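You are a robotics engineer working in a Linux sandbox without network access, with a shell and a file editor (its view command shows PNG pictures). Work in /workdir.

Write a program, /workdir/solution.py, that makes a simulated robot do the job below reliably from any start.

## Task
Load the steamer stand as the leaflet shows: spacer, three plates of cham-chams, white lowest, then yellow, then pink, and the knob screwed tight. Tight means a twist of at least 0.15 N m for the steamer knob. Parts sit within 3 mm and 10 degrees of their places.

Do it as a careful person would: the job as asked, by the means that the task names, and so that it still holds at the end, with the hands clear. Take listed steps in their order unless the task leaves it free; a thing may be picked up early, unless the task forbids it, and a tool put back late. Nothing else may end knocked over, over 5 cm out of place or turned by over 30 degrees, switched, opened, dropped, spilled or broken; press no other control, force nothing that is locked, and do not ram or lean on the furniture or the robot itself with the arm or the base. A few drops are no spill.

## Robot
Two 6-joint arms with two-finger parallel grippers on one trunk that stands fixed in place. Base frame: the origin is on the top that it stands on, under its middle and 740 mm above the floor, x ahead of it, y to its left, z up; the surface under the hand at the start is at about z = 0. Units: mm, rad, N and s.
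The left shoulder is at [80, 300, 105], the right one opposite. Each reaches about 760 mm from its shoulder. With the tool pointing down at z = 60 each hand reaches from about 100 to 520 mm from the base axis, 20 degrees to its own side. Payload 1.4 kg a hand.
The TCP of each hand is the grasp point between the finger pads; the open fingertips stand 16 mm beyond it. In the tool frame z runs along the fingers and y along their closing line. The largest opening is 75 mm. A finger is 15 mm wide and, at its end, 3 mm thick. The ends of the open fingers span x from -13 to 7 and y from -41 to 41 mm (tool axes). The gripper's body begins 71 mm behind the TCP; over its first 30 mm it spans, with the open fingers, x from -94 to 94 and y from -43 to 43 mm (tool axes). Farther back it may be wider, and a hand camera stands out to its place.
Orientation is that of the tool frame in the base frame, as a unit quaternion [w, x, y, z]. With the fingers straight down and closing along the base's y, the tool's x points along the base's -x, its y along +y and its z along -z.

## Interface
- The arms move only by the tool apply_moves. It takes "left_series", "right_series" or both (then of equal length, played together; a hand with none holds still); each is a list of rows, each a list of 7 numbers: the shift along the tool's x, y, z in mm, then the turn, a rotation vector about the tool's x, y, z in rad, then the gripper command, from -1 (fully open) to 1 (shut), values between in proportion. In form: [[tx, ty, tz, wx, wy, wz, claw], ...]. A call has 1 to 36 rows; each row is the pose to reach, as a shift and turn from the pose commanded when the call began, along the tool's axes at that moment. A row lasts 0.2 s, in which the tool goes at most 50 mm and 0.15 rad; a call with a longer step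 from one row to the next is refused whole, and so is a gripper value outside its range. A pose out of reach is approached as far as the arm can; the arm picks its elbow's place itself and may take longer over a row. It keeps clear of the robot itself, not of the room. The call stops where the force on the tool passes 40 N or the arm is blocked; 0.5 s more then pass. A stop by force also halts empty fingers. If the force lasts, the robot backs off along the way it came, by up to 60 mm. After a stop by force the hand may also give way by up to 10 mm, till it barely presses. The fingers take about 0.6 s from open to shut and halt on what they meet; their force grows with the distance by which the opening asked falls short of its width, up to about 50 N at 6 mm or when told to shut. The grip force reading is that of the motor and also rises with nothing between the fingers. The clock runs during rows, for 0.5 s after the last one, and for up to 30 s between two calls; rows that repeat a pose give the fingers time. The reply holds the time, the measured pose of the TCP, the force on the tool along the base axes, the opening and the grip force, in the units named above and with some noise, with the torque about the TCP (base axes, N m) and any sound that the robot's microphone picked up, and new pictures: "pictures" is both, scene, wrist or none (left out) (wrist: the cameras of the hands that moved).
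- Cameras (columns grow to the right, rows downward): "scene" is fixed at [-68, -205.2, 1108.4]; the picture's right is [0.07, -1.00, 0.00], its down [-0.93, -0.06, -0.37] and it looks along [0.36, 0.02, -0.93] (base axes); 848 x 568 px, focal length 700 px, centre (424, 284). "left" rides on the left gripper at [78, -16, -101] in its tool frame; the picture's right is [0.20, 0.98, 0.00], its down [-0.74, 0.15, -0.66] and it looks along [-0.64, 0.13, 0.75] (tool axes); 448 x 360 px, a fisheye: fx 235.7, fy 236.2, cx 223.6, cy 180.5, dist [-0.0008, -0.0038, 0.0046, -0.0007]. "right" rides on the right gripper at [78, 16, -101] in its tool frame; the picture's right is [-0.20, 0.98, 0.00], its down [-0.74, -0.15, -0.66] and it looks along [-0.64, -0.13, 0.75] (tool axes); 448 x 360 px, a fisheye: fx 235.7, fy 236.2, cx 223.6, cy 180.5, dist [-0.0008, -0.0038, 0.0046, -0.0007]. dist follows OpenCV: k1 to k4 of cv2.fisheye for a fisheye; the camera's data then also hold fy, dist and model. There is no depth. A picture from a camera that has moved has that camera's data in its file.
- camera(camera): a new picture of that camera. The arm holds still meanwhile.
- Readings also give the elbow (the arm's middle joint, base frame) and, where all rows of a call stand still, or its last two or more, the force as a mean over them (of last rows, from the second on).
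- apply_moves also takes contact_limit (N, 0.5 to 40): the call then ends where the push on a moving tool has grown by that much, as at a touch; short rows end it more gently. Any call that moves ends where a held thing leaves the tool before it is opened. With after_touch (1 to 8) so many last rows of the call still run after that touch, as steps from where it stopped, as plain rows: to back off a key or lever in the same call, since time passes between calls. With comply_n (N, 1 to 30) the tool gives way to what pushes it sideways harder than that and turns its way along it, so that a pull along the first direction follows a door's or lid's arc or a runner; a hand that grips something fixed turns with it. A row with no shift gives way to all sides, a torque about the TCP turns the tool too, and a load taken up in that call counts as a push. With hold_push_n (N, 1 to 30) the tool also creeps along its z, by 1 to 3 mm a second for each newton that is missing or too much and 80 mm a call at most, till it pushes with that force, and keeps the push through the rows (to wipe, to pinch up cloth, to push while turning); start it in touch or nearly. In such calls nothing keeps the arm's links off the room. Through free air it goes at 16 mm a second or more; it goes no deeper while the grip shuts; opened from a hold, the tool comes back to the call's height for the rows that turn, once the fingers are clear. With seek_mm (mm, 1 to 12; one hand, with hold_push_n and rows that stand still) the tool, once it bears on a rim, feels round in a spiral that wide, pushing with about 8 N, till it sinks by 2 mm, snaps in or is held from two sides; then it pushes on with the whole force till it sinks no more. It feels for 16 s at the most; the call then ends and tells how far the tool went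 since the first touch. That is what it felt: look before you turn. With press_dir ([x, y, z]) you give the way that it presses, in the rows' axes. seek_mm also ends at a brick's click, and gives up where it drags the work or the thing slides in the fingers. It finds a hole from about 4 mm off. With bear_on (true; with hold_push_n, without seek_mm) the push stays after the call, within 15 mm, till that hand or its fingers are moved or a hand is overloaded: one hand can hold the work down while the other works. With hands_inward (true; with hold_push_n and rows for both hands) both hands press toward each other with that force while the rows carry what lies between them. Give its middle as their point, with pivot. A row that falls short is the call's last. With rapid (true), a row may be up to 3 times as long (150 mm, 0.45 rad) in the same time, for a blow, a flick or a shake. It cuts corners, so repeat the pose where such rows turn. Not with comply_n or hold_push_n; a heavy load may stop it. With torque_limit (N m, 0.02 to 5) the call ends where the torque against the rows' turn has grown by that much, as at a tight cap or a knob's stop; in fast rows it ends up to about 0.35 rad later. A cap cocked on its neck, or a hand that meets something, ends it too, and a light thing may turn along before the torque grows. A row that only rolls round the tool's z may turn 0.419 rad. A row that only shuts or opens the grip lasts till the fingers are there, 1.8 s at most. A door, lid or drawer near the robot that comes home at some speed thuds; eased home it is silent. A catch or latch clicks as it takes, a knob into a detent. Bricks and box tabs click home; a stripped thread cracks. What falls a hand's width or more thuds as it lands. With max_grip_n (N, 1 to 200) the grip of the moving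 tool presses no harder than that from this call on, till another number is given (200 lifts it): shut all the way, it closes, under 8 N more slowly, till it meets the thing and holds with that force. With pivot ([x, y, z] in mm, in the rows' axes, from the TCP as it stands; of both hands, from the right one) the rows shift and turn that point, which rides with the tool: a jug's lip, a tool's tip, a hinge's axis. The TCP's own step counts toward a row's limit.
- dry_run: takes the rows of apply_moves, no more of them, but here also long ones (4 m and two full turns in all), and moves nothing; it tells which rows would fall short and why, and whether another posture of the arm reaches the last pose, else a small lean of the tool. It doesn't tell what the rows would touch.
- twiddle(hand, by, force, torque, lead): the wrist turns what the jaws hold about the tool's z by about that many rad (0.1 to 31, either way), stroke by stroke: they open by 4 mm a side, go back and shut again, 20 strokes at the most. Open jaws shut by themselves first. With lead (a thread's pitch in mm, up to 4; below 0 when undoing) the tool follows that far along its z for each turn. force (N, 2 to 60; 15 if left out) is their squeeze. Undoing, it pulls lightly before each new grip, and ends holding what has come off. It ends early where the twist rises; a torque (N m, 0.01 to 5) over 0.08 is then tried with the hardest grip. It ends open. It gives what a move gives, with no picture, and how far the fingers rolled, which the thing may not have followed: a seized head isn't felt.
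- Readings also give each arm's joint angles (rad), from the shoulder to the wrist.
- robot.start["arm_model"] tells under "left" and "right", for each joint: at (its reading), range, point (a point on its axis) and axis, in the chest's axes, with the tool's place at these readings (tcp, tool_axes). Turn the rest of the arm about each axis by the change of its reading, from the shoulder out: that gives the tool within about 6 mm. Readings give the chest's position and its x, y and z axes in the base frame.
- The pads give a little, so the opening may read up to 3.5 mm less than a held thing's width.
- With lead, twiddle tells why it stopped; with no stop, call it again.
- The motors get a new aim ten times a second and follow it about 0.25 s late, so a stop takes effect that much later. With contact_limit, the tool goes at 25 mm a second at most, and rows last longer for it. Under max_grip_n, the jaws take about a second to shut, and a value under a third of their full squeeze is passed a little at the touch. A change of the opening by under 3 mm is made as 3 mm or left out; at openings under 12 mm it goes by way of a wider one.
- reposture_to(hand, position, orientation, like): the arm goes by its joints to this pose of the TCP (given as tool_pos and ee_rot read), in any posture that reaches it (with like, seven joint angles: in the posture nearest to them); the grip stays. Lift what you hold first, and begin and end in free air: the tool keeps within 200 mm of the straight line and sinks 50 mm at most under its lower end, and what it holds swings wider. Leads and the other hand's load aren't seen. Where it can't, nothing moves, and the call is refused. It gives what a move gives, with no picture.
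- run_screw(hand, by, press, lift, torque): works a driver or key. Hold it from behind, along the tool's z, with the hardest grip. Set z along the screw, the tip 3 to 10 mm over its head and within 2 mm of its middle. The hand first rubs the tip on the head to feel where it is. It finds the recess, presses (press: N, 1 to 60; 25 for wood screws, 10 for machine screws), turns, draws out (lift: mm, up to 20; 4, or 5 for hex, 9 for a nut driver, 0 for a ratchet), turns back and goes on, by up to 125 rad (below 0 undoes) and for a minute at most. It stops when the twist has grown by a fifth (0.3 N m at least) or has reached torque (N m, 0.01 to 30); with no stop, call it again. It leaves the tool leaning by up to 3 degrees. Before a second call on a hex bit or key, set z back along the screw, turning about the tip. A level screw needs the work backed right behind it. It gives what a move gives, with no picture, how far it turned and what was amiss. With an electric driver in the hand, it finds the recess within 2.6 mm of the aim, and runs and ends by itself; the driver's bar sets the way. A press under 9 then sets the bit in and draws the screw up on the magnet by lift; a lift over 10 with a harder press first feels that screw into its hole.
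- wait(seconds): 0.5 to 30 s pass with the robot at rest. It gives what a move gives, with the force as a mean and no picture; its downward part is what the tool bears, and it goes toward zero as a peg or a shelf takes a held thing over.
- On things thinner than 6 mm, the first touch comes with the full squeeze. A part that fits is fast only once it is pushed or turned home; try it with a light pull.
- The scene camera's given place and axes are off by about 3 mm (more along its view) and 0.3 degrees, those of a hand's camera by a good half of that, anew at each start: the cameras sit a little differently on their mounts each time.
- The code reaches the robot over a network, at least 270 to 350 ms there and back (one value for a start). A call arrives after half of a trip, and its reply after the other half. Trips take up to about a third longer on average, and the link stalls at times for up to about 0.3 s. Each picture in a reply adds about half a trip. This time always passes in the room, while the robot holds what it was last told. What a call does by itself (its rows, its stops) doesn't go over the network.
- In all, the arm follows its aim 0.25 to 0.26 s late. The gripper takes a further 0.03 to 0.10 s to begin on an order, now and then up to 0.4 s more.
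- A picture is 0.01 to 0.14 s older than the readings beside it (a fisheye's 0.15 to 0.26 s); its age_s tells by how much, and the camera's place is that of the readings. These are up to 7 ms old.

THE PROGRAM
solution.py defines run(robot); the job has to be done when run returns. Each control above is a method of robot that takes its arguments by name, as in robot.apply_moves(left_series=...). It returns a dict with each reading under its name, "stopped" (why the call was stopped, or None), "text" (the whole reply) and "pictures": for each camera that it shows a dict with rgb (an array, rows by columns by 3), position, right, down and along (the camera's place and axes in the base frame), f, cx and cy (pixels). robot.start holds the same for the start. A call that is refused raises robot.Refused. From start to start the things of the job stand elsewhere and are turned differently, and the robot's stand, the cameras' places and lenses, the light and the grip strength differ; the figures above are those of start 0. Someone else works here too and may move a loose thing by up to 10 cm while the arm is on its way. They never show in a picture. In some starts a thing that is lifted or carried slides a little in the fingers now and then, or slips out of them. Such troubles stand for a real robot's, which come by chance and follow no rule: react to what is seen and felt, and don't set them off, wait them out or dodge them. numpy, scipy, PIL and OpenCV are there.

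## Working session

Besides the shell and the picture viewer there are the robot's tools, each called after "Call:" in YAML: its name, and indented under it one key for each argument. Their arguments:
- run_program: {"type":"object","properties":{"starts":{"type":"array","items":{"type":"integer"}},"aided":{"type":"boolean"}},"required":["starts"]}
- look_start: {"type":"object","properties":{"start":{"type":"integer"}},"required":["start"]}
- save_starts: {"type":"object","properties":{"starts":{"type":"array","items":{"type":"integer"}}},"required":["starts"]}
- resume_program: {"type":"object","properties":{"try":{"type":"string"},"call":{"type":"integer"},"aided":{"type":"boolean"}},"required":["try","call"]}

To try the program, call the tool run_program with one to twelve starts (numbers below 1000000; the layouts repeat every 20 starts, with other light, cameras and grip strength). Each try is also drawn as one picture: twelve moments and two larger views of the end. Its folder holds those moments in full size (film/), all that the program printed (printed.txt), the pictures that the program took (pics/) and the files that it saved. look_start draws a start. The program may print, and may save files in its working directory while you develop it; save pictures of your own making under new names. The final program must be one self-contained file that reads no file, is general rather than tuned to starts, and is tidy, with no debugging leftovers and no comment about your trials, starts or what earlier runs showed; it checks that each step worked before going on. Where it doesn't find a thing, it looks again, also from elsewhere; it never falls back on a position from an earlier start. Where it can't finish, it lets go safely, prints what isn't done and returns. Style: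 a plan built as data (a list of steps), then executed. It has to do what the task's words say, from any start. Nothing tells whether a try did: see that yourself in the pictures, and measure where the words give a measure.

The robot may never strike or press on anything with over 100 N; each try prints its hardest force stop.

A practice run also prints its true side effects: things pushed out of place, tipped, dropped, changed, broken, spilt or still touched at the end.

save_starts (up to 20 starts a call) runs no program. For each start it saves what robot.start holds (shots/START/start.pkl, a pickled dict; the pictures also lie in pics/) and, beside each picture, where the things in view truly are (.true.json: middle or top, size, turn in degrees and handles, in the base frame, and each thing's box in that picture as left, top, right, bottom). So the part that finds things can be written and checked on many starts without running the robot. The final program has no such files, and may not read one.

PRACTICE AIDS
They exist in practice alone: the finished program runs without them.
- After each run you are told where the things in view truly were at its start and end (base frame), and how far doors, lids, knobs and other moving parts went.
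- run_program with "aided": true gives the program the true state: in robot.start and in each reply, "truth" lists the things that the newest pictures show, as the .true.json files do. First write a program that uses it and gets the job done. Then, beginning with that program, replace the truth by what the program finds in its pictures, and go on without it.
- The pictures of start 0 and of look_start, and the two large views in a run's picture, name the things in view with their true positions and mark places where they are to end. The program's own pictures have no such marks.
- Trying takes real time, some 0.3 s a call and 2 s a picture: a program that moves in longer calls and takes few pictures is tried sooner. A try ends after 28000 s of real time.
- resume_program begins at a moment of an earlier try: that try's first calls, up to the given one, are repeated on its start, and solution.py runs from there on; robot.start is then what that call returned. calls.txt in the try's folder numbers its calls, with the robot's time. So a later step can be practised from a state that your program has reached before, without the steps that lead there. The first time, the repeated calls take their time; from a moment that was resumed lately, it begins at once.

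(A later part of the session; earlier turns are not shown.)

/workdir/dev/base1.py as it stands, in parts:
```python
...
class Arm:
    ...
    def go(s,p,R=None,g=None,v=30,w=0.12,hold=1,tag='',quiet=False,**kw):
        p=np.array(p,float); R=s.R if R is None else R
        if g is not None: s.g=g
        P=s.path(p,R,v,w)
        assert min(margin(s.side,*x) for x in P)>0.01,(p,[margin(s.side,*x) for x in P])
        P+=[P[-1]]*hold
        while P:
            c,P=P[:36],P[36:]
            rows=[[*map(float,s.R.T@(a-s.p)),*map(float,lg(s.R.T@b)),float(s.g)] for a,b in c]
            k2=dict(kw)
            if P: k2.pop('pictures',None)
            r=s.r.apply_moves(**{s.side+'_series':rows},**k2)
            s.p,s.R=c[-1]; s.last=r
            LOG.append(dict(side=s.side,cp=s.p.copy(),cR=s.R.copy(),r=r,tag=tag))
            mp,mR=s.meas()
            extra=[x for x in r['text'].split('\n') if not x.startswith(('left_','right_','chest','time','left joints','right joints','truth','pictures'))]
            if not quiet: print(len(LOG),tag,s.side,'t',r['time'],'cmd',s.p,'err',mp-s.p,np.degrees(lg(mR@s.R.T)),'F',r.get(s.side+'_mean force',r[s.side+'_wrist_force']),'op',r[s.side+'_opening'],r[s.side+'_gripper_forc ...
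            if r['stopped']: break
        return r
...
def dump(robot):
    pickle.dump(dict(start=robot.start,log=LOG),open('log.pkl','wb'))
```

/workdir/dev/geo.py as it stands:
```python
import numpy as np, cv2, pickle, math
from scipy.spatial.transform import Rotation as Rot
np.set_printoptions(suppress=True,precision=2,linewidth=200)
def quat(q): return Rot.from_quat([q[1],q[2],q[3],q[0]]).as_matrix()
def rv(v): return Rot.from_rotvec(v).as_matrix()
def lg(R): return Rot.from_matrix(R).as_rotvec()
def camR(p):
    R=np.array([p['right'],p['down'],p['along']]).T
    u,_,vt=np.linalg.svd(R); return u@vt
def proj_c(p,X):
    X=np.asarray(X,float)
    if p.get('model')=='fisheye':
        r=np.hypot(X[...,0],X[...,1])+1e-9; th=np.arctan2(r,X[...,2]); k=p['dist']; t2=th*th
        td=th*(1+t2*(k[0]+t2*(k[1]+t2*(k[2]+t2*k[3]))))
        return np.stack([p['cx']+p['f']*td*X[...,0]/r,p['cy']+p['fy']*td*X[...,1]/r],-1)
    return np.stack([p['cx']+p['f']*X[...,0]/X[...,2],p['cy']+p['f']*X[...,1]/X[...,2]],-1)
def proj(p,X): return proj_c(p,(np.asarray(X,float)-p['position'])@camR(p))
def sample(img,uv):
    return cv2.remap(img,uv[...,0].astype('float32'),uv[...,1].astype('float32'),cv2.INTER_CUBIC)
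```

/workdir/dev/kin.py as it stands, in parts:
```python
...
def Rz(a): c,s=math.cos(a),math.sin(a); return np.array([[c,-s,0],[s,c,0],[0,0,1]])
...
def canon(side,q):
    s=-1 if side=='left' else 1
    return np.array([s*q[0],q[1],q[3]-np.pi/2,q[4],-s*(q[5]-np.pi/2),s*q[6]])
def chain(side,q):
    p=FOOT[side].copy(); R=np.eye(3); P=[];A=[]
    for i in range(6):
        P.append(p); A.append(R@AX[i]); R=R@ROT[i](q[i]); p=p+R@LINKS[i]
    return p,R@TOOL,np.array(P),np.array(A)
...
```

View /workdir/dev/v/a.png

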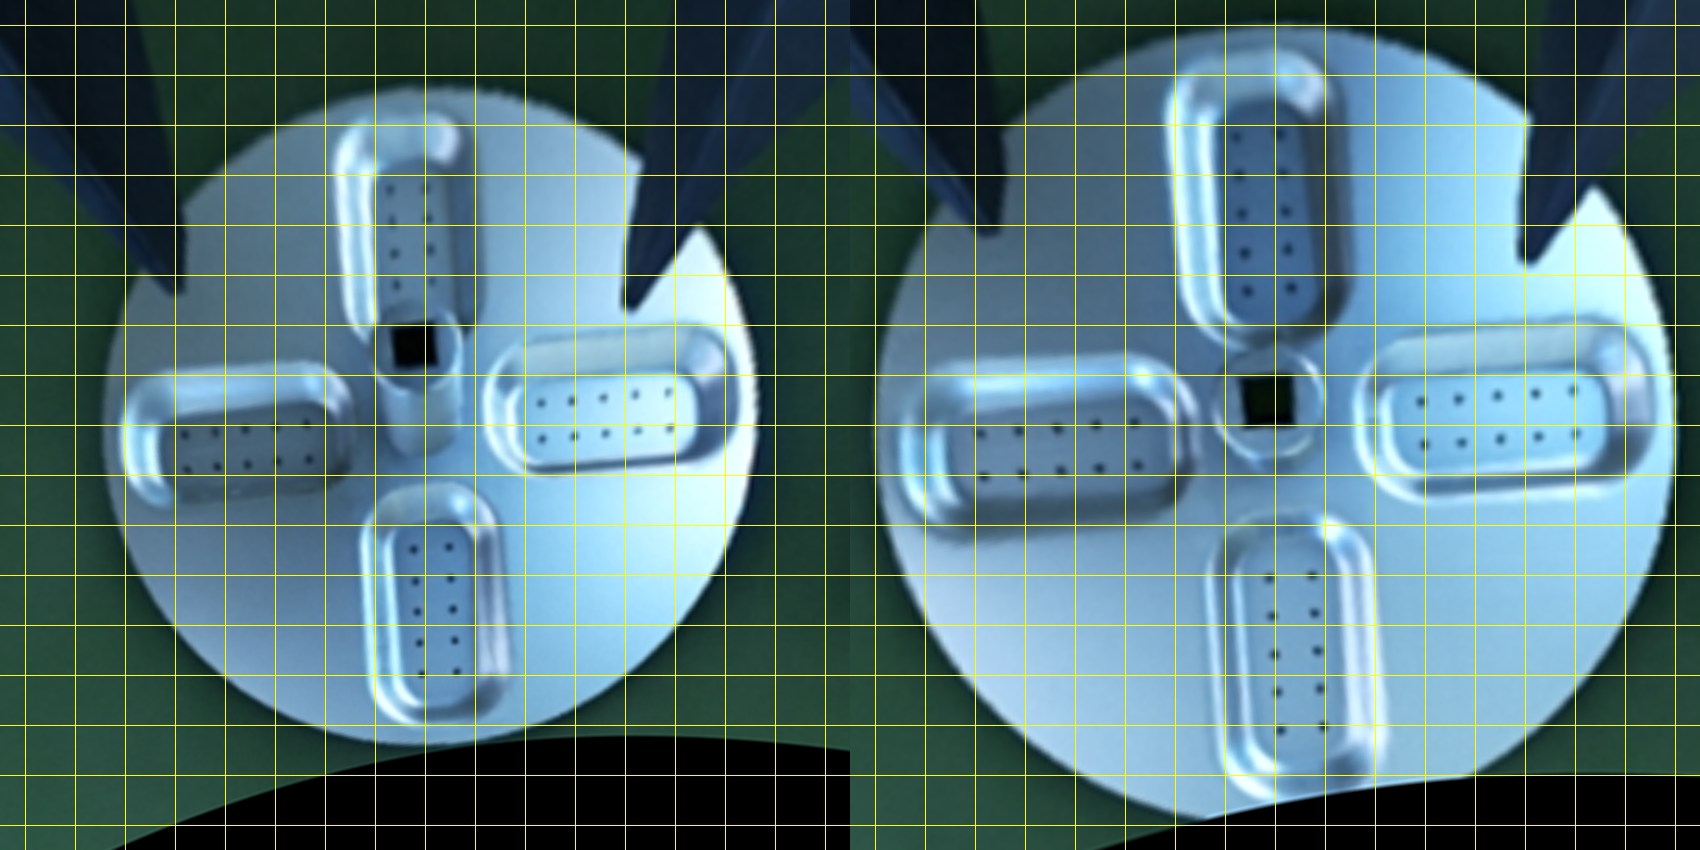

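```bash
cd /workdir/dev; cat > t6.py <<'EOF'
from kin import *
from PIL import Image
d=pickle.load(open(f'../runs/004_start12/log.pkl','rb'))
Ls=[l for l in d['log'] if 'cp' not in l and l['side']=='left']
d2=pickle.load(open(f'../runs/003_start11/log.pkl','rb'))
ps=[d2['log'][1]['r']['pictures']['left'],Ls[0]['r']['pictures']['left'],Ls[1]['r']['pictures']['left']]
ops=[75,22.4,0]
CAM=np.array([78,-16,-101.]); 
def mount(r,s):
    p=r['pictures'][s]; R=quat(r[s+'_ee_rot']); return R.T@(p['position']-r[s+'_tool_pos']),R.T@camR(p)
np.set_printoptions(precision=4)
for s in ('left','right'):
    M=[mount(pickle.load(open(f'../shots/{i}/start.pkl','rb')),s) for i in range(20)]
    print(np.mean([m[0] for m in M],0),np.std([m[0] for m in M],0)); print(np.mean([m[1] for m in M],0).T, np.std([m[1] for m in M],0).max())
    if s=='left': c=np.mean([m[0] for m in M],0); Rc=np.mean([m[1] for m in M],0)
F=np.array([[7,0,16],[-6,0,16],[7,3,16],[-6,3,16],[8,0,-12],[-30,0,-12],[9,5,-52],[9,30,-52],[-90,28,-48],[-90,2,-48],[-50,0,-30]])
outs=[]
for p,o in zip(ps,ops):
    im=cv2.resize((255*(p['rgb']/255)**.55).astype('uint8'),None,fx=2.5,fy=2.5,interpolation=cv2.INTER_CUBIC)
    for sg in (1,-1):
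        X=(F+[0,o/2,0])*[1,sg,1]; uv=proj_c(p,(X-c)@Rc)
        for i,u in enumerate(uv): 
            u=tuple(((u+.5)*2.5-.5).astype(int).tolist()); cv2.circle(im,u,2,(255,0,0),-1)
    outs.append(im[::-1,::-1][0:650,150:1000])
Image.fromarray(np.vstack([np.hstack(outs[:2]),np.hstack([outs[2],outs[2]*0])])).save('v/a.png')
EOF
python3 t6.py
```

```text
[  77.604   -16.005  -100.8299] [0.8142 0.8734 0.2177]
[[ 0.2025  0.9793 -0.0011]
 [-0.7388  0.152  -0.6565]
 [-0.6428  0.1338  0.7543]] 0.0012499708074674007
[  77.8094   16.2788 -101.6586] [0.8811 0.7506 0.1573]
[[-0.2031  0.9792  0.    ]
 [-0.7387 -0.1532 -0.6564]
 [-0.6427 -0.1333  0.7544]] 0.0011263225375037998
```

View /workdir/dev/v/a.png

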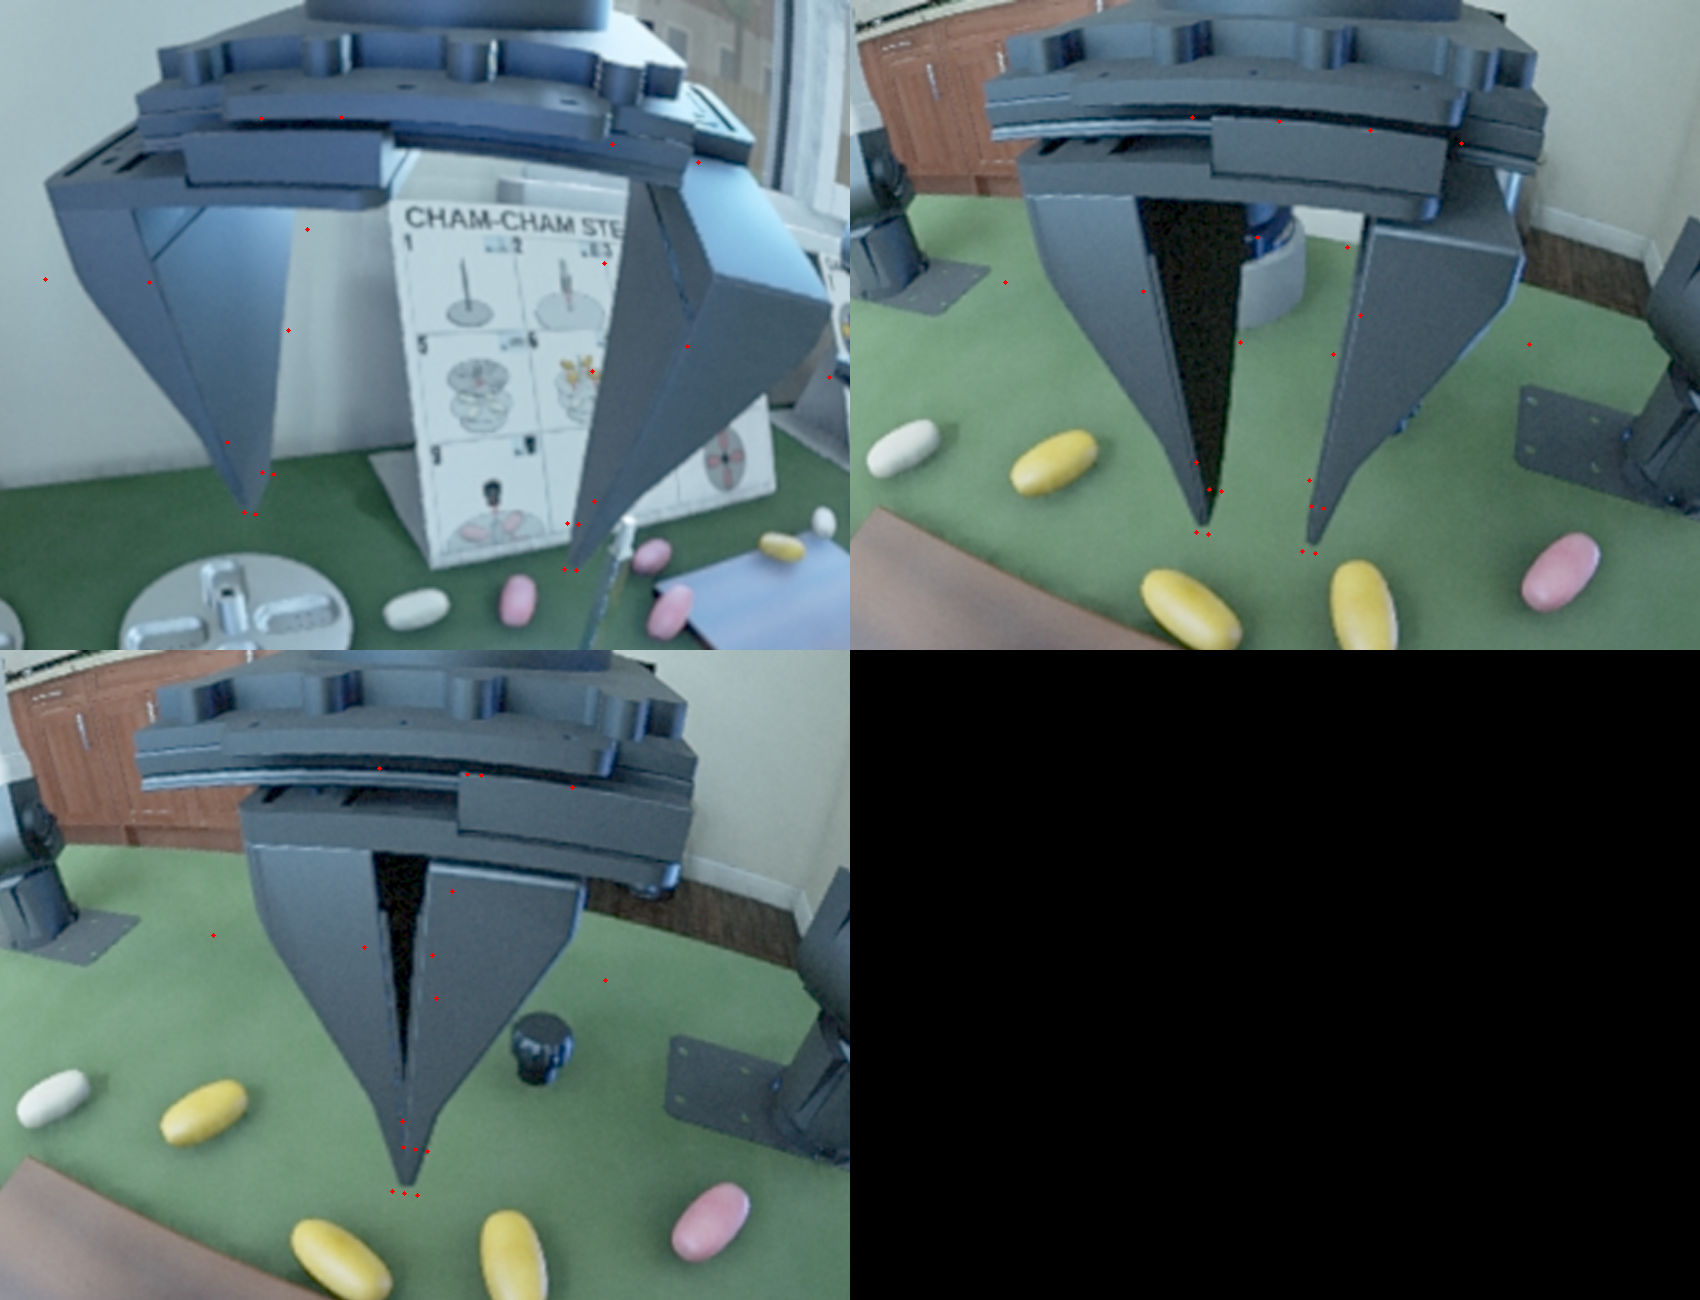

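```bash
cd /workdir/dev; cat > t7.py <<'EOF'
from kin import *
from PIL import Image
def mount(r,s):
    p=r['pictures'][s]; R=quat(r[s+'_ee_rot']); return R.T@(p['position']-r[s+'_tool_pos']),R.T@camR(p)
S=[pickle.load(open(f'../shots/{i}/start.pkl','rb')) for i in range(20)]
outs=[]
for s in ('left','right'):
  row=[]
  for i in range(0,10):
    r=S[i]; p=r['pictures'][s]; c,Rc=mount(r,s)
    X=np.array([[7,-37.5,16],[7,37.5,16]]); uv=proj_c(p,(X-c)@Rc)
    print(s,i,c,uv.ravel())
    col=[]
    for ctr in ([(164,133),(290,156)] if s=='left' else [(157,156),(283,133)]):
        im=(255*(p['rgb']/255)**.5).astype('uint8')[ctr[1]-12:ctr[1]+18,ctr[0]-15:ctr[0]+15]
        im=cv2.resize(im,None,fx=6,fy=6,interpolation=cv2.INTER_CUBIC)
        for u in uv: cv2.circle(im,tuple((((u-ctr+[15,12])+.5)*6).astype(int).tolist()),2,(255,0,0),-1)
        cv2.circle(im,(90,72),2,(255,255,0),-1)
        col.append(im)
    row.append(np.vstack(col))
  outs.append(np.hstack(row))
Image.fromarray(np.vstack(outs)).save('v/a.png')
EOF
python3 t7.py
```

```text
left 0 [  77.72  -15.01 -101.03] [160.33 132.02 283.85 153.41]
left 1 [  78.41  -17.21 -100.92] [163.94 133.56 286.78 154.99]
left 2 [  78.51  -16.21 -100.72] [162.24 133.53 285.32 155.2 ]
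left 3 [  78.23  -15.41 -101.07] [160.64 132.86 283.8  154.29]
left 4 [  77.32  -17.11 -101.16] [163.59 132.   286.75 153.71]
left 5 [  78.62  -16.41 -100.68] [162.26 133.73 285.35 155.01]
left 6 [  77.12  -17.51 -100.62] [164.37 131.24 287.96 152.91]
left 7 [  76.73  -14.91 -100.93] [160.58 130.23 284.58 152.25]
left 8 [  78.84  -14.95 -100.73] [160.52 133.77 283.73 155.1 ]
left 9 [  76.42  -16.21 -100.89] [162.25 130.16 286.23 151.93]
right 0 [  78.56   16.71 -101.73] [161.18 154.78 283.44 133.16]
right 1 [  77.17   14.96 -101.54] [163.17 152.12 286.55 130.37]
right 2 [  78.     15.12 -101.75] [163.38 152.95 286.25 131.58]
right 3 [  78.94   16.07 -101.62] [162.16 155.03 284.46 133.54]
right 4 [  76.94   15.82 -101.47] [161.22 152.37 284.58 130.55]
right 5 [  77.7    15.39 -101.75] [162.97 152.93 285.86 131.19]
right 6 [  76.65   16.31 -101.47] [160.73 151.44 284.11 129.35]
right 7 [  78.52   17.25 -101.66] [160.53 154.67 282.77 133.16]
right 8 [  78.79   15.76 -101.58] [163.3  154.37 285.78 132.97]
right 9 [  77.06   17.51 -101.61] [159.19 152.93 282.04 130.98]
```

View /workdir/dev/v/a.png

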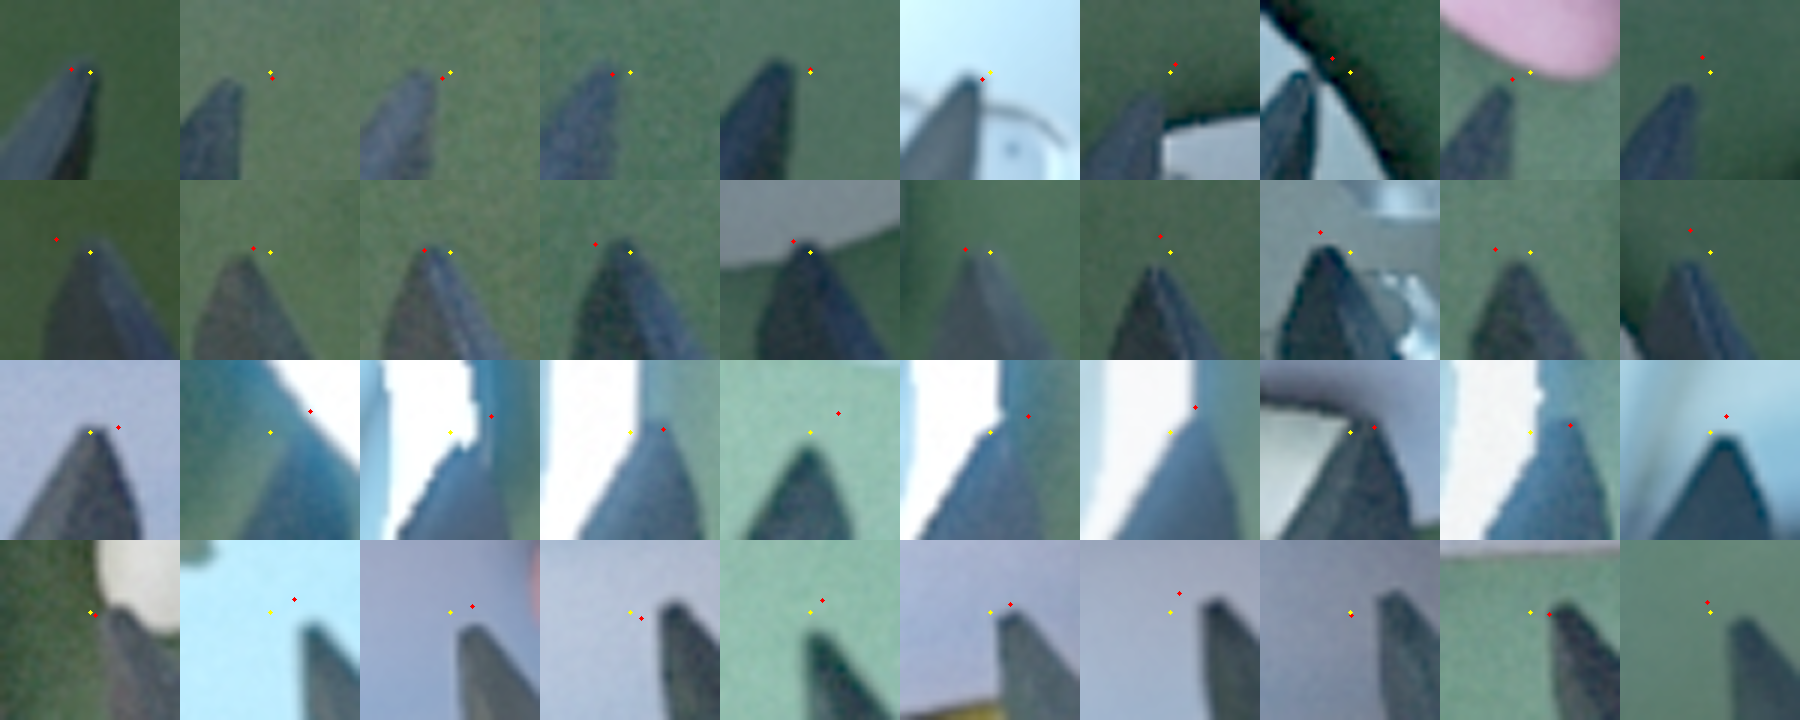

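```bash
cd /workdir/dev; cat > vis0.py <<'EOF'
from kin import *
from scipy.optimize import least_squares
from scipy.ndimage import map_coordinates
FINGER=np.array([(8,-1,17),(-8,-1,17),(8,4,17),(9,7,-5),(9,30,-50),(9,0,-55),(-90,1,-48),(-90,30,-48)],float)
class View:
    def __init__(s,r,side,pic=None):
        p=s.pic=pic or r['pictures'][side]; s.side=side
        s.R=camR(p); s.p=np.array(p['position']); s.rgb=p['rgb']
        f=s.rgb.astype('float32'); s.img=cv2.GaussianBlur(f,(0,0),.6)
        L=np.log(cv2.GaussianBlur(f,(0,0),1.0)+6)
        s.green=L[...,1]-.5*(L[...,0]+L[...,2])
        s.lum=np.log(f.mean(2)+8)
        h,w=f.shape[:2]; m=np.ones((h,w),'uint8')
        if side!='scene':
            Rt=quat(r[side+'_ee_rot']); s.mp=Rt.T@(s.p-r[side+'_tool_pos']); s.mR=Rt.T@s.R; o=r[side+'_opening']
            shapes=[(FINGER+[0,o/2,0])*[1,g,1] for g in (1,-1)]+[np.array([(x,y,z) for x in (-90,9) for y in (-o/2-32,o/2+32) for z in (-46,-140)])]
            for X in shapes:
                t=np.linspace(0,1,8)[:,None,None,None]; X=(X[:,None]*t+X[None]*(1-t)).reshape(-1,3)
                cv2.fillConvexPoly(m,cv2.convexHull(proj_c(p,(X-s.mp)@s.mR).astype('int32')),0)
            yy,xx=np.mgrid[:h,:w]; m[np.hypot(xx-p['cx'],yy-p['cy'])>245]=0
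        s.free=cv2.erode(m,np.ones((7,7),'uint8'),borderValue=0)
    def proj(s,X): return proj_c(s.pic,(X-s.p)@s.R)
    def ok(s,uv): return s.at(s.free,uv,0)>0
    def at(s,im,uv,order=1): return map_coordinates(im,[uv[...,1],uv[...,0]],order=order,mode='nearest')
def ring(r,z,n):
    a=np.arange(n)*2*np.pi/n; return np.c_[r*np.cos(a),r*np.sin(a),np.full(n,z)],np.c_[np.cos(a),np.sin(a),0*a]
def place(x,X): return X@rv(x[3:6]).T+x[:3]
def normals(v,x,X,N):
    T=np.cross([0,0,1],N); uv=v.proj(place(x,X)); t=v.proj(place(x,X+T*.1))-uv; n=np.c_[t[:,1],-t[:,0]]; n/=np.linalg.norm(n,axis=1)[:,None]
    return uv,n*np.sign(((v.proj(place(x,X+N*.1))-uv)*n).sum(1))[:,None]
def edges(v,im,uv,n,w,sign):
    s=np.arange(-w,w+.1,.5); S=uv[:,None]+n[:,None]*s[None,:,None]
    g=sign*(v.at(im,S+n[:,None]*.5)-v.at(im,S-n[:,None]*.5))
    k=g[:,1:-1].argmax(1)+1; i=np.arange(len(k)); a,b,c=g[i,k-1],g[i,k],g[i,k+1]
    good=(b>=a)&(b>=c)&v.ok(S[i,k]); d=np.clip(.5*(a-c)/np.minimum(a-2*b+c,-1e-9),-1,1)
    return uv+n*(s[k]+.5*d)[:,None],b*good
def spots(v,uv,w):
    dog=cv2.GaussianBlur(v.lum,(0,0),1.8)-cv2.GaussianBlur(v.lum,(0,0),.8)
    s=np.arange(-w,w+.01,.125); G=np.stack(np.meshgrid(s,s),-1).reshape(-1,2)
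    S=uv[:,None]+G; val=v.at(dog,S,3); k=val.argmax(1); i=np.arange(len(k))
    return S[i,k],val[i,k]*(np.abs(G[k]).max(1)<w-.1)*v.ok(uv)
def dots(g):
    D=np.array([(g[0]+g[1]*i,g[2]*j,g[3]) for i in range(-2,3) for j in (-1,1)])
    return np.vstack([D@Rz(k*np.pi/2).T for k in range(4)])
def square(h,z,n=5):
    t=np.linspace(-.6,.6,n)*h; X=np.c_[t*0+h,t,t*0+z]; N=np.c_[t*0+1,t*0,t*0]
    return np.vstack([X@Rz(k*np.pi/2).T for k in range(4)]),np.vstack([N@Rz(k*np.pi/2).T for k in range(4)])
G0=np.array([46,7.9,4.5,1.,8.,4.5])
def fit_plate(v,c,g=G0):
    X,N=ring(80,g[4],120); x=np.r_[c[0],c[1],0,0,0,0.]
    uv,n=normals(v,x,X[::2],N[::2])
    H=np.array([(a,b,z) for a in np.arange(-30,31,3) for b in np.arange(-30,31,3) for z in range(-15,16,5)],float)
    U=v.proj(place(x,X[::2])[None]+H[:,None]); ok=v.ok(U)
    sc=(np.clip(v.at(v.green,U+3*n)-v.at(v.green,U-3*n),-.2,.2)*ok).sum(1)/(ok.sum(1)+8)
    x[:3]+=H[sc.argmax()]; x0=x.copy(); B=v.img[...,2]
    for w in (7,4,2.5):
        uv,n=normals(v,x,X,N); E,s=edges(v,np.log(B+10) if w>3 else B,uv,n,w,-1); k=s>(.03 if w>3 else 2)
        if k.sum()<30: return None
        x=least_squares(lambda x:np.r_[((v.proj(place(x,X[k]))-E[k])*n[k]).sum(1),x[3:5]*8,x[5]*100],x,loss='cauchy',f_scale=max(.4,w/6),x_scale=[1,1,1,.01,.01,.01]).x
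    dog=cv2.GaussianBlur(v.lum,(0,0),1.8)-cv2.GaussianBlur(v.lum,(0,0),.8); D=dots(g)
    A=np.radians(np.arange(0,90,.5)); sh=np.array([(a,b) for a in np.arange(-3,3.1,1) for b in np.arange(-3,3.1,1)])
    U=v.proj(place(x,np.array([D@Rz(a).T for a in A])))[:,None]+sh[None,:,None]
    sc=(np.clip(v.at(dog,U),-.05,.04)*v.ok(U)).mean(2); i,j=np.unravel_index(sc.argmax(),sc.shape)
    x[3:]=lg(rv(x[3:])@Rz(A[i])); off=sh[j]; SX,SN=square(g[5],40)
    for it,w in enumerate((2,1.5,1.25)):
        P,ps=spots(v,v.proj(place(x,D))+off*(it==0),w); kd=ps>.008
        uv,n=normals(v,x,X,N); E,s=edges(v,B,uv,n,2.5,-1); k=s>2
        uv,sn=normals(v,x,SX,SN); SE,ss=edges(v,v.img[...,1],uv,sn,3,1); ks=(ss>8)&(it>0)
        def res(x,g=g):
            return np.r_[((v.proj(place(x,ring(80,g[4],120)[0][k]))-E[k])*n[k]).sum(1),(v.proj(place(x,dots(g)[kd]))-P[kd]).ravel(),((v.proj(place(x,square(g[5],40)[0][ks]))-SE[ks])*sn[ks]).sum(1)]
        x=least_squares(res,x,loss='cauchy',f_scale=.4,x_scale=[1,1,1,.01,.01,.01]).x
    return dict(x=x,res=res,n=(k.sum(),kd.sum(),ks.sum()),score=sc.max(),rms=np.median(np.abs(res(x))))
EOF
cat > t8.py <<'EOF'
from vis0 import *
d=pickle.load(open(f'../runs/005_start11/log.pkl','rb'))
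PL=[(273,293,-87),(518,485,9),(528,250,-87)]
F=[]
for i,l in enumerate(d['log'][:61]):
    r=l['r']
    if not r.get('pictures'): continue
    v=View(r,'left')
    for j,c in enumerate(PL):
        if np.linalg.norm(v.p-[c[0],c[1],0])>330 or v.ok(v.proj(ring(80,8,40)[0]+[c[0],c[1],0])).mean()<.55: continue
        f=fit_plate(v,c)
        if f is None: continue
        R=rv(f['x'][3:]); 
        print(i,j,'%.0f'%np.linalg.norm(v.p-[c[0],c[1],0]),f['x'][:3]-[c[0],c[1],0],np.degrees([-R[1,2],R[0,2]]),'%.2f'%((math.degrees(math.atan2(R[1,0],R[0,0]))-c[2]+45)%90-45),np.array(f['n']),'%.3f %.2f'%(f['score'],f['rms']))
        if f['n'][1]>=22 and f['score']>.012 and f['n'][2]>12: F.append(f)
def res(z): return np.concatenate([f['res'](z[6+6*i:12+6*i],z[:6]) for i,f in enumerate(F[:25])])
z=least_squares(res,np.r_[G0,np.concatenate([f['x'] for f in F[:25]])],loss='cauchy',f_scale=.4,x_scale='jac',max_nfev=15).x
print(len(F),z[:6],np.median(np.abs(res(z))))
EOF
time python3 t8.py
```

```text
0 0 228 [2.31 3.31 3.79] [1.18 0.17] 3.83 [115  31  20] 0.028 0.11
1 0 240 [-6.71  3.43  1.11] [-0.82  4.26] 3.90 [102  29  16] 0.022 0.14
2 0 196 [-3.98 -2.77  0.21] [-2.2  2.4] 4.03 [100  34  14] 0.031 0.12
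3 0 205 [-7.08  2.98  5.09] [0.34 2.32] 4.27 [90 36 20] 0.034 0.13
4 0 207 [-6.65  3.75  6.52] [0.94 1.67] 4.23 [93 34 20] 0.035 0.12
5 0 232 [-6.34  3.37  5.16] [0.96 1.91] 4.47 [103  35  20] 0.035 0.12
6 0 223 [-4.49  0.26  2.81] [-0.46  1.89] 4.53 [106  37  20] 0.037 0.11
7 0 219 [-3.66  5.44  4.06] [0.68 2.63] 4.51 [92 29 20] 0.022 0.14
8 0 216 [-6.23  2.87  4.31] [0.17 3.16] 4.48 [107  35  20] 0.029 0.13
9 0 238 [-9.26  4.96  6.06] [0.81 4.47] 3.97 [114  36  20] 0.036 0.12
10 0 280 [-6.28  8.04  5.67] [1.01 2.15] 4.26 [110  40  20] 0.040 0.13
11 0 253 [-7.31  9.25  5.5 ] [1.39 3.12] 3.92 [113  40  20] 0.040 0.13
11 2 324 [-6.64 28.48 -6.19] [1.7  2.48] 4.38 [62 24  0] 0.021 0.13
12 0 225 [-3.03  5.25  6.98] [ 1.28 -0.07] 3.77 [102  32  16] 0.033 0.10
13 0 247 [-3.01 -0.26  0.33] [-1.58  1.06] 4.18 [88 34 20] 0.033 0.12
14 0 219 [-2.06 -1.44  2.69] [-0.12  0.29] 4.30 [78 35 20] 0.035 0.12
15 0 231 [-4.9   0.36  1.62] [-1.37  2.16] 4.44 [108  39  20] 0.035 0.13
16 0 234 [-2.91  4.36  5.66] [0.84 0.14] 4.05 [102  30  10] 0.030 0.11
17 0 206 [ 1.74 -0.95  2.83] [0.48 0.58] 4.39 [84 36 20] 0.036 0.13
18 0 289 [-1.07  1.4   2.98] [0.05 0.23] 3.79 [93 35 19] 0.038 0.13
19 0 253 [ 1.59 12.17  7.41] [1.37 0.03] 3.87 [98 39 20] 0.040 0.11
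20 2 212 [-7.05 -1.28 -5.55] [-0.44  0.77] 5.27 [81 32 20] 0.032 0.13
21 2 192 [-5.19 -2.51 -0.12] [-1.74  1.02] 4.63 [77 24 20] 0.026 0.13
22 2 245 [-22.08  -0.5   -4.39] [-0.52  3.92] 3.99 [79 30 20] 0.030 0.13
23 2 202 [-1.84 -2.11  4.86] [-1.48  0.44] 4.81 [79 33 20] 0.034 0.15
24 2 218 [-11.15  -1.83  -2.65] [-1.    2.08] 4.64 [81 33 20] 0.033 0.13
25 2 212 [-3.71 -3.84 -0.12] [-1.04  0.22] 4.30 [95 37 20] 0.036 0.11
26 2 297 [-5.95  0.16 -0.12] [-1.07  0.16] 4.32 [117  34  20] 0.036 0.12
27 2 207 [-15.16   0.13 -12.18] [0.09 2.65] 4.78 [70 30 20] 0.030 0.13
28 2 245 [-5.67 -2.92  1.2 ] [-0.79  0.52] 4.45 [82 32 20] 0.031 0.13
29 2 281 [-8.79  0.97  0.09] [-1.31  1.55] 4.83 [81 33 20] 0.033 0.14
30 2 170 [-3.9  -6.32  1.01] [-0.89  0.47] 4.54 [72 25 20] 0.025 0.14
31 2 240 [ 0.98 -4.5  -1.26] [-1.24 -1.65] 3.11 [113  26  10] 0.028 0.16
32 2 216 [-4.25 -4.29 -1.  ] [-1.18  0.21] 4.67 [69 24 20] 0.025 0.13
33 2 187 [-6.06 -4.71 -8.56] [-0.12  0.6 ] 4.68 [63 19 20] 0.019 0.14
34 2 260 [-6.77  0.85 -1.78] [-1.7  1.4] 4.56 [91 36 20] 0.035 0.12
35 2 198 [-4.57 -1.66  0.88] [-0.74  0.79] 4.61 [84 36 20] 0.035 0.12
36 2 272 [-7.56 -1.41 -2.42] [-1.84  1.43] 4.29 [80 29 20] 0.027 0.11
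37 2 226 [-7.38 -2.49 -1.29] [-1.58  0.61] 4.92 [69 18 20] 0.016 0.14
38 2 169 [-4.7  -5.77 -1.94] [-1.77  0.15] 5.02 [65 17 20] 0.018 0.18
39 2 270 [-7.77  3.03  1.28] [-0.87  1.58] 4.92 [96 40 20] 0.040 0.12
40 2 269 [-12.28   9.44 -12.59] [-1.41  1.91] 2.00 [73 11 12] 0.017 0.14
43 2 312 [-13.03  13.72 -12.64] [-1.2   1.39] 1.78 [70 11 16] 0.020 0.16
44 2 307 [-15.96  19.36  -5.01] [-0.25  1.21] 4.96 [61 18 20] 0.018 0.19
45 2 318 [-17.81   8.45  -0.09] [-0.55  0.29] 4.62 [115  26  20] 0.037 0.13
48 2 299 [-17.16  15.9    1.9 ] [0.16 0.7 ] 4.91 [80 30 20] 0.032 0.21
53 2 326 [-18.4   13.36  -0.51] [-0.23  0.88] 4.48 [85 31 19] 0.036 0.18
57 2 301 [-17.35  16.75   3.4 ] [0.48 0.69] 4.81 [72 27 20] 0.030 0.15
60 0 254 [-7.46  6.67  5.07] [0.61 0.39] 4.39 [92 40 20] 0.040 0.14
40 [45.81  7.97  4.49  3.26 10.29  4.21] 0.08407528427987662
real	0m15.892s
user	0m17.292s
sys	0m0.539s
```

```bash
cd /workdir/dev; cat > t9.py <<'EOF'
from vis0 import *
import sys
d=pickle.load(open(f'../runs/005_start11/log.pkl','rb'))
PL=[(273,293,-87),(518,485,9),(528,250,-87)]
g=np.array([45.85,7.98,4.5,3.2,10.2,4.2])
F=[]; prev=None
for i,l in enumerate(d['log']):
    r=l['r']; q=canon('left',r['left_joint angles']); dq=q-prev if prev is not None else q*0; prev=q
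    if not r.get('pictures'): continue
    v=View(r,'left')
    for j,c in enumerate(PL):
        if np.linalg.norm(v.p-[c[0],c[1],0])>330 or v.ok(v.proj(ring(80,8,40)[0]+[c[0],c[1],0])).mean()<.55: continue
        f=fit_plate(v,c,g)
        if f is None or f['n'][1]<16 or f['n'][2]<10: continue
        R=rv(f['x'][3:]); k=round((math.degrees(math.atan2(R[1,0],R[0,0]))-c[2])/90); R=R@Rz(-k*np.pi/2)
        F.append(dict(i=i,j=j,R=v.R.T@R,t=v.R.T@(f['x'][:3]-v.p),q=q,dq=dq,cR=v.R,cp=v.p,mp=v.mp,mR=v.mR,F=r['left_wrist_force']))
pickle.dump(F,open('cal11.pkl','wb')); print(len(F))
EOF
python3 t9.py; cat > t10.py <<'EOF'
from vis0 import *
F=pickle.load(open('cal11.pkl','rb'))
PL=[(273,293,-87),(518,485,9),(528,250,-87)]
mp=np.mean([f['mp'] for f in F],0); mR=Rot.from_matrix([f['mR'] for f in F]).mean().as_matrix()
for f in F:
    if f['i']>60: break
    c=PL[f['j']]; Rc=Rz(math.radians(c[2]))@f['R'].T; pc=np.array([c[0],c[1],0])-Rc@f['t']
    Rt=Rc@mR.T; q=ik('left',pc-Rt@mp,Rt); Rr=f['cR']@mR.T; q0=ik('left',f['cp']-Rr@mp,Rr)
    print('%2d'%f['i'],f['j'],np.degrees(q0).round(0),np.degrees(q-q0),np.sign(f['dq']).astype(int), Rr.T@(pc-Rt@mp-f['cp']+Rr@mp),np.degrees(lg(Rr.T@Rt)))
EOF
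python3 t10.py
```

```text
78
 0 0 [ -18.   -5.   24.   80.   21. -114.] [-0.23 -2.15  1.95 -1.61 -0.49  3.92] [0 0 0 0 0 0] [1.58 5.73 0.27] [1.49 1.09 3.5 ]
 1 0 [ 27. -14.  35.  75. -23. 103.] [-0.21 -2.46  1.86 -1.88 -1.11  4.15] [ 1 -1  1 -1 -1  1] [-3.7   3.8   1.63] [-2.39 -0.5   5.34]
 2 0 [  4. -35.  49.  49.  -4.  16.] [-0.61 -2.22  1.16 -1.26  0.01  3.96] [-1 -1  1 -1  1 -1] [-2.38  1.45 -0.93] [-0.42 -2.24  4.67]
 3 0 [-6. -1. 23. 69. -4. 64.] [-0.76 -1.69  1.8  -2.31 -0.58  3.44] [-1  1 -1  1  1  1] [-5.25  2.14  1.96] [-1.69 -1.42  4.38]
 4 0 [-12.   5.  19.  72.   4.  53.] [-0.68 -1.5   1.83 -2.59 -0.76  3.6 ] [-1  1 -1  1  1 -1] [-6.07  1.9   2.57] [-1.47 -1.9   4.12]
 5 0 [-4.  0. 20. 77.  4. 10.] [-0.54 -1.71  1.86 -2.7  -0.53  4.04] [ 1 -1  1  1  1 -1] [-3.74 -0.03  3.3 ] [-0.05 -2.63  4.39]
 6 0 [ -3. -13.  29.  67.   4.   2.] [-0.8  -1.89  1.62 -1.96 -0.08  3.78] [ 1 -1  1 -1 -1 -1] [-1.28 -0.21  1.15] [ 0.07 -2.29  4.41]
 7 0 [ 3. -4. 29. 68. -3. 84.] [-0.91 -1.91  1.92 -2.23 -0.9   3.66] [ 1  1  1  1 -1  1] [-6.49  3.31  2.01] [-2.09 -1.03  4.71]
 8 0 [  6.  -6.  27.  69. -12.  78.] [-0.72 -1.94  1.89 -2.25 -0.71  3.81] [ 1 -1 -1  1 -1 -1] [-5.03  3.    2.04] [-1.95 -1.08  4.99]
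 9 0 [ 12.   5.  12.  87. -19. 115.] [-0.54 -2.53  2.66 -2.9  -1.05  3.94] [ 1  1 -1  1 -1  1] [-4.38  5.26  2.88] [-2.59  0.31  5.35]
10 0 [-8. -2. 10. 87.  2. 87.] [-0.82 -2.12  2.34 -2.49 -0.99  3.47] [-1 -1 -1 -1  1 -1] [-6.51  2.95  2.69] [-2.27 -0.99  4.24]
11 0 [ -3.   0.  13.  88.  -5. 112.] [-0.96 -2.43  2.5  -2.67 -1.02  3.16] [ 1  1  1  1 -1  1] [-6.37  5.44  2.38] [-2.65  0.19  4.34]
12 0 [-24.   8.  19.  75.  22.  48.] [-0.92 -1.01  1.55 -2.32 -0.67  3.24] [-1  1  1 -1  1 -1] [-7.3   0.64  1.97] [-1.2  -1.66  3.43]
13 0 [-15. -31.  34.  63.  17.   9.] [-1.85 -1.61  1.01 -1.05  0.61  3.05] [ 1 -1  1 -1 -1 -1] [-2.19 -1.39 -1.56] [-0.21 -2.07  4.15]
14 0 [-13.  -2.  19.  68.  18.  10.] [-0.73 -1.55  1.56 -1.85 -0.27  3.79] [ 1  1 -1  1  1  1] [-1.81 -0.86  0.04] [-0.07 -2.01  3.9 ]
15 0 [  0. -23.  35.  60.  -1.  51.] [-1.36 -2.05  1.47 -1.68  0.07  3.3 ] [ 1 -1  1 -1 -1  1] [-4.94  0.52 -0.41] [-1.55 -1.66  4.62]
16 0 [-17.   1.  21.  73.  19.  46.] [-0.94 -1.22  1.63 -2.21 -0.52  3.32] [-1  1 -1  1  1 -1] [-6.17  0.23  1.92] [-1.17 -1.68  3.64]
17 0 [ -6.   1.  17.  75.  20. -46.] [-0.34 -1.99  1.95 -2.09 -0.3   4.32] [ 1 -1 -1  1  1 -1] [1.78 1.54 0.62] [ 1.67 -1.32  3.93]
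18 0 [-23.  -9.  10.  88.  24. -30.] [-1.05 -1.47  1.53 -1.48  0.13  3.03] [-1 -1 -1  1  1  1] [ 1.8  -0.89  0.51] [ 0.75 -1.56  3.41]
19 0 [-31. -11.  31.  80.  22. 104.] [-2.03 -1.31  1.62 -1.54 -0.92  2.15] [-1 -1  1 -1 -1  1] [-9.34  6.47  0.49] [-1.98 -0.1   3.57]
20 2 [-18.  58. -67.  87.  26. -16.] [-0.48 -5.68  9.67 -6.88 -0.17  5.26] [ 1  1 -1  1  1 -1] [-4.1   0.77 -6.15] [ 0.94 -2.67  4.43]
21 2 [-12.  37. -29.  57.  10.  25.] [-0.52 -1.81  3.02 -3.02 -0.16  4.52] [ 1 -1  1 -1 -1  1] [-3.86 -0.07 -1.69] [-0.49 -1.84  4.69]
22 2 [-12.  52. -66.  88.   9.  31.] [-0.21 -6.51 11.13 -9.43 -0.16  3.96] [-1  1 -1  1 -1  1] [-9.97  7.24 -5.02] [-2.41 -4.14  3.39]
23 2 [-10.  47. -47.  72.   5.  35.] [-0.53 -2.69  5.69 -3.98 -0.24  4.46] [ 1 -1  1 -1 -1  1] [-1.44 -2.44  2.29] [-0.29 -1.07  4.87]AttributeError: 'NoneType' object has no attribute 'degrees'

The above exception was the direct cause of the following exception:

Traceback (most recent call last):
  File "/workdir/dev/t10.py", line 9, in <module>
    print('%2d'%f['i'],f['j'],np.degrees(q0).round(0),np.degrees(q-q0),np.sign(f['dq']).astype(int), Rr.T@(pc-Rt@mp-f['cp']+Rr@mp),np.degrees(lg(Rr.T@Rt)))
                              ~~~~~~~~~~^^^^
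TypeError: loop of ufunc does not support argument 0 of type NoneType which has no callable degrees method
```

```bash
cd /workdir/dev; cat > t10.py <<'EOF'
from vis0 import *
F=pickle.load(open('cal11.pkl','rb'))
PL=np.array([(273,293,-87),(518,485,9),(528,250,-87)],float)
mp=np.mean([f['mp'] for f in F],0); mR=Rot.from_matrix([f['mR'] for f in F]).mean().as_matrix()
def tau(side,q):
    p,R,P,A=chain(side,q)
    C=[(1,1.47,(P[1]+P[2])/2),(2,.98,(P[2]+P[3])/2),(3,.47,P[4]*.7+P[3]*.3),(4,.40,P[4]+R[:,2]*15),(5,.55,P[4]+R[:,2]*85+R[:,0]*4)]
    return np.array([sum(A[j]@np.cross(c-P[j],[0,0,-9.81*m]) for i,m,c in C if i>=j) for j in range(6)])/1000
for f in F:
    Rr=f['cR']@mR.T; f['q0']=ik('left',f['cp']-Rr@mp,Rr); f['tau']=tau('left',f['q0'])
F=[f for f in F if f['i'] not in (53,57,48)]
def run(feat,Fs,show=False):
  nf=len(feat(Fs[0]))
  def res(z):
    o=[]
    for f in Fs:
        q=f['q0']+np.radians((z[12:].reshape(nf,6)*np.array(feat(f))).sum(0)); p,R=fk('left',q)
        pc=p+R@(mp+z[:3]); Rc=R@rv(np.radians(z[3:6]))@mR
        c=PL[f['j']]+(z[6:9] if f['j']==0 else z[9:12])
        o.append(np.r_[pc+Rc@f['t']-[c[0],c[1],0],4*np.degrees(lg(Rc@f['R']@Rz(math.radians(c[2])).T))])
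    return np.r_[np.ravel(o),z[:3]/3,z[3:6]*2,z[6:12],z[12:]*.02]
  z=least_squares(res,np.zeros(12+6*nf),loss='soft_l1').x; r=res(z)[:6*len(Fs)].reshape(-1,6)/[1,1,1,4,4,4]
  print('rms',np.sqrt((r**2).mean(0)),'mount',z[:6],'pl',z[6:12]); print(z[12:].reshape(nf,6))
  if show:
    for f,x in zip(Fs,r): print('%2d'%f['i'],f['j'],np.degrees(f['q0']).round(0),f['tau'],x,np.sign(f['dq']).astype(int))
one=np.ones(6); Fs=[f for f in F if f['i']<=60]
if __name__=='__main__':
  run(lambda f:[one],Fs)
  run(lambda f:[one,f['tau']],Fs)
  run(lambda f:[one,f['tau'],np.tanh(f['tau']/.05)*[0,0,0,1,1,1]],Fs)
  run(lambda f:[one,f['tau'],np.sign(f['dq'])],Fs)
  run(lambda f:[one,f['tau'],f['q0']],Fs)
  run(lambda f:[one,f['tau'],np.sign(f['dq']),np.tanh(f['tau']/.05)*[0,0,0,1,1,1]],Fs,True)
EOF
time python3 t10.py
```

```text
Traceback (most recent call last):
  File "/workdir/dev/t10.py", line 10, in <module>
    Rr=f['cR']@mR.T; f['q0']=ik('left',f['cp']-Rr@mp,Rr); f['tau']=tau('left',f['q0'])
                                                                   ~~~^^^^^^^^^^^^^^^^
  File "/workdir/dev/t10.py", line 6, in tau
    p,R,P,A=chain(side,q)
            ~~~~~^^^^^^^^
  File "/workdir/dev/kin.py", line 19, in chain
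    P.append(p); A.append(R@AX[i]); R=R@ROT[i](q[i]); p=p+R@LINKS[i]
                                               ~^^^
TypeError: 'NoneType' object is not subscriptable

real	0m0.443s
user	0m0.581s
sys	0m0.056s
```

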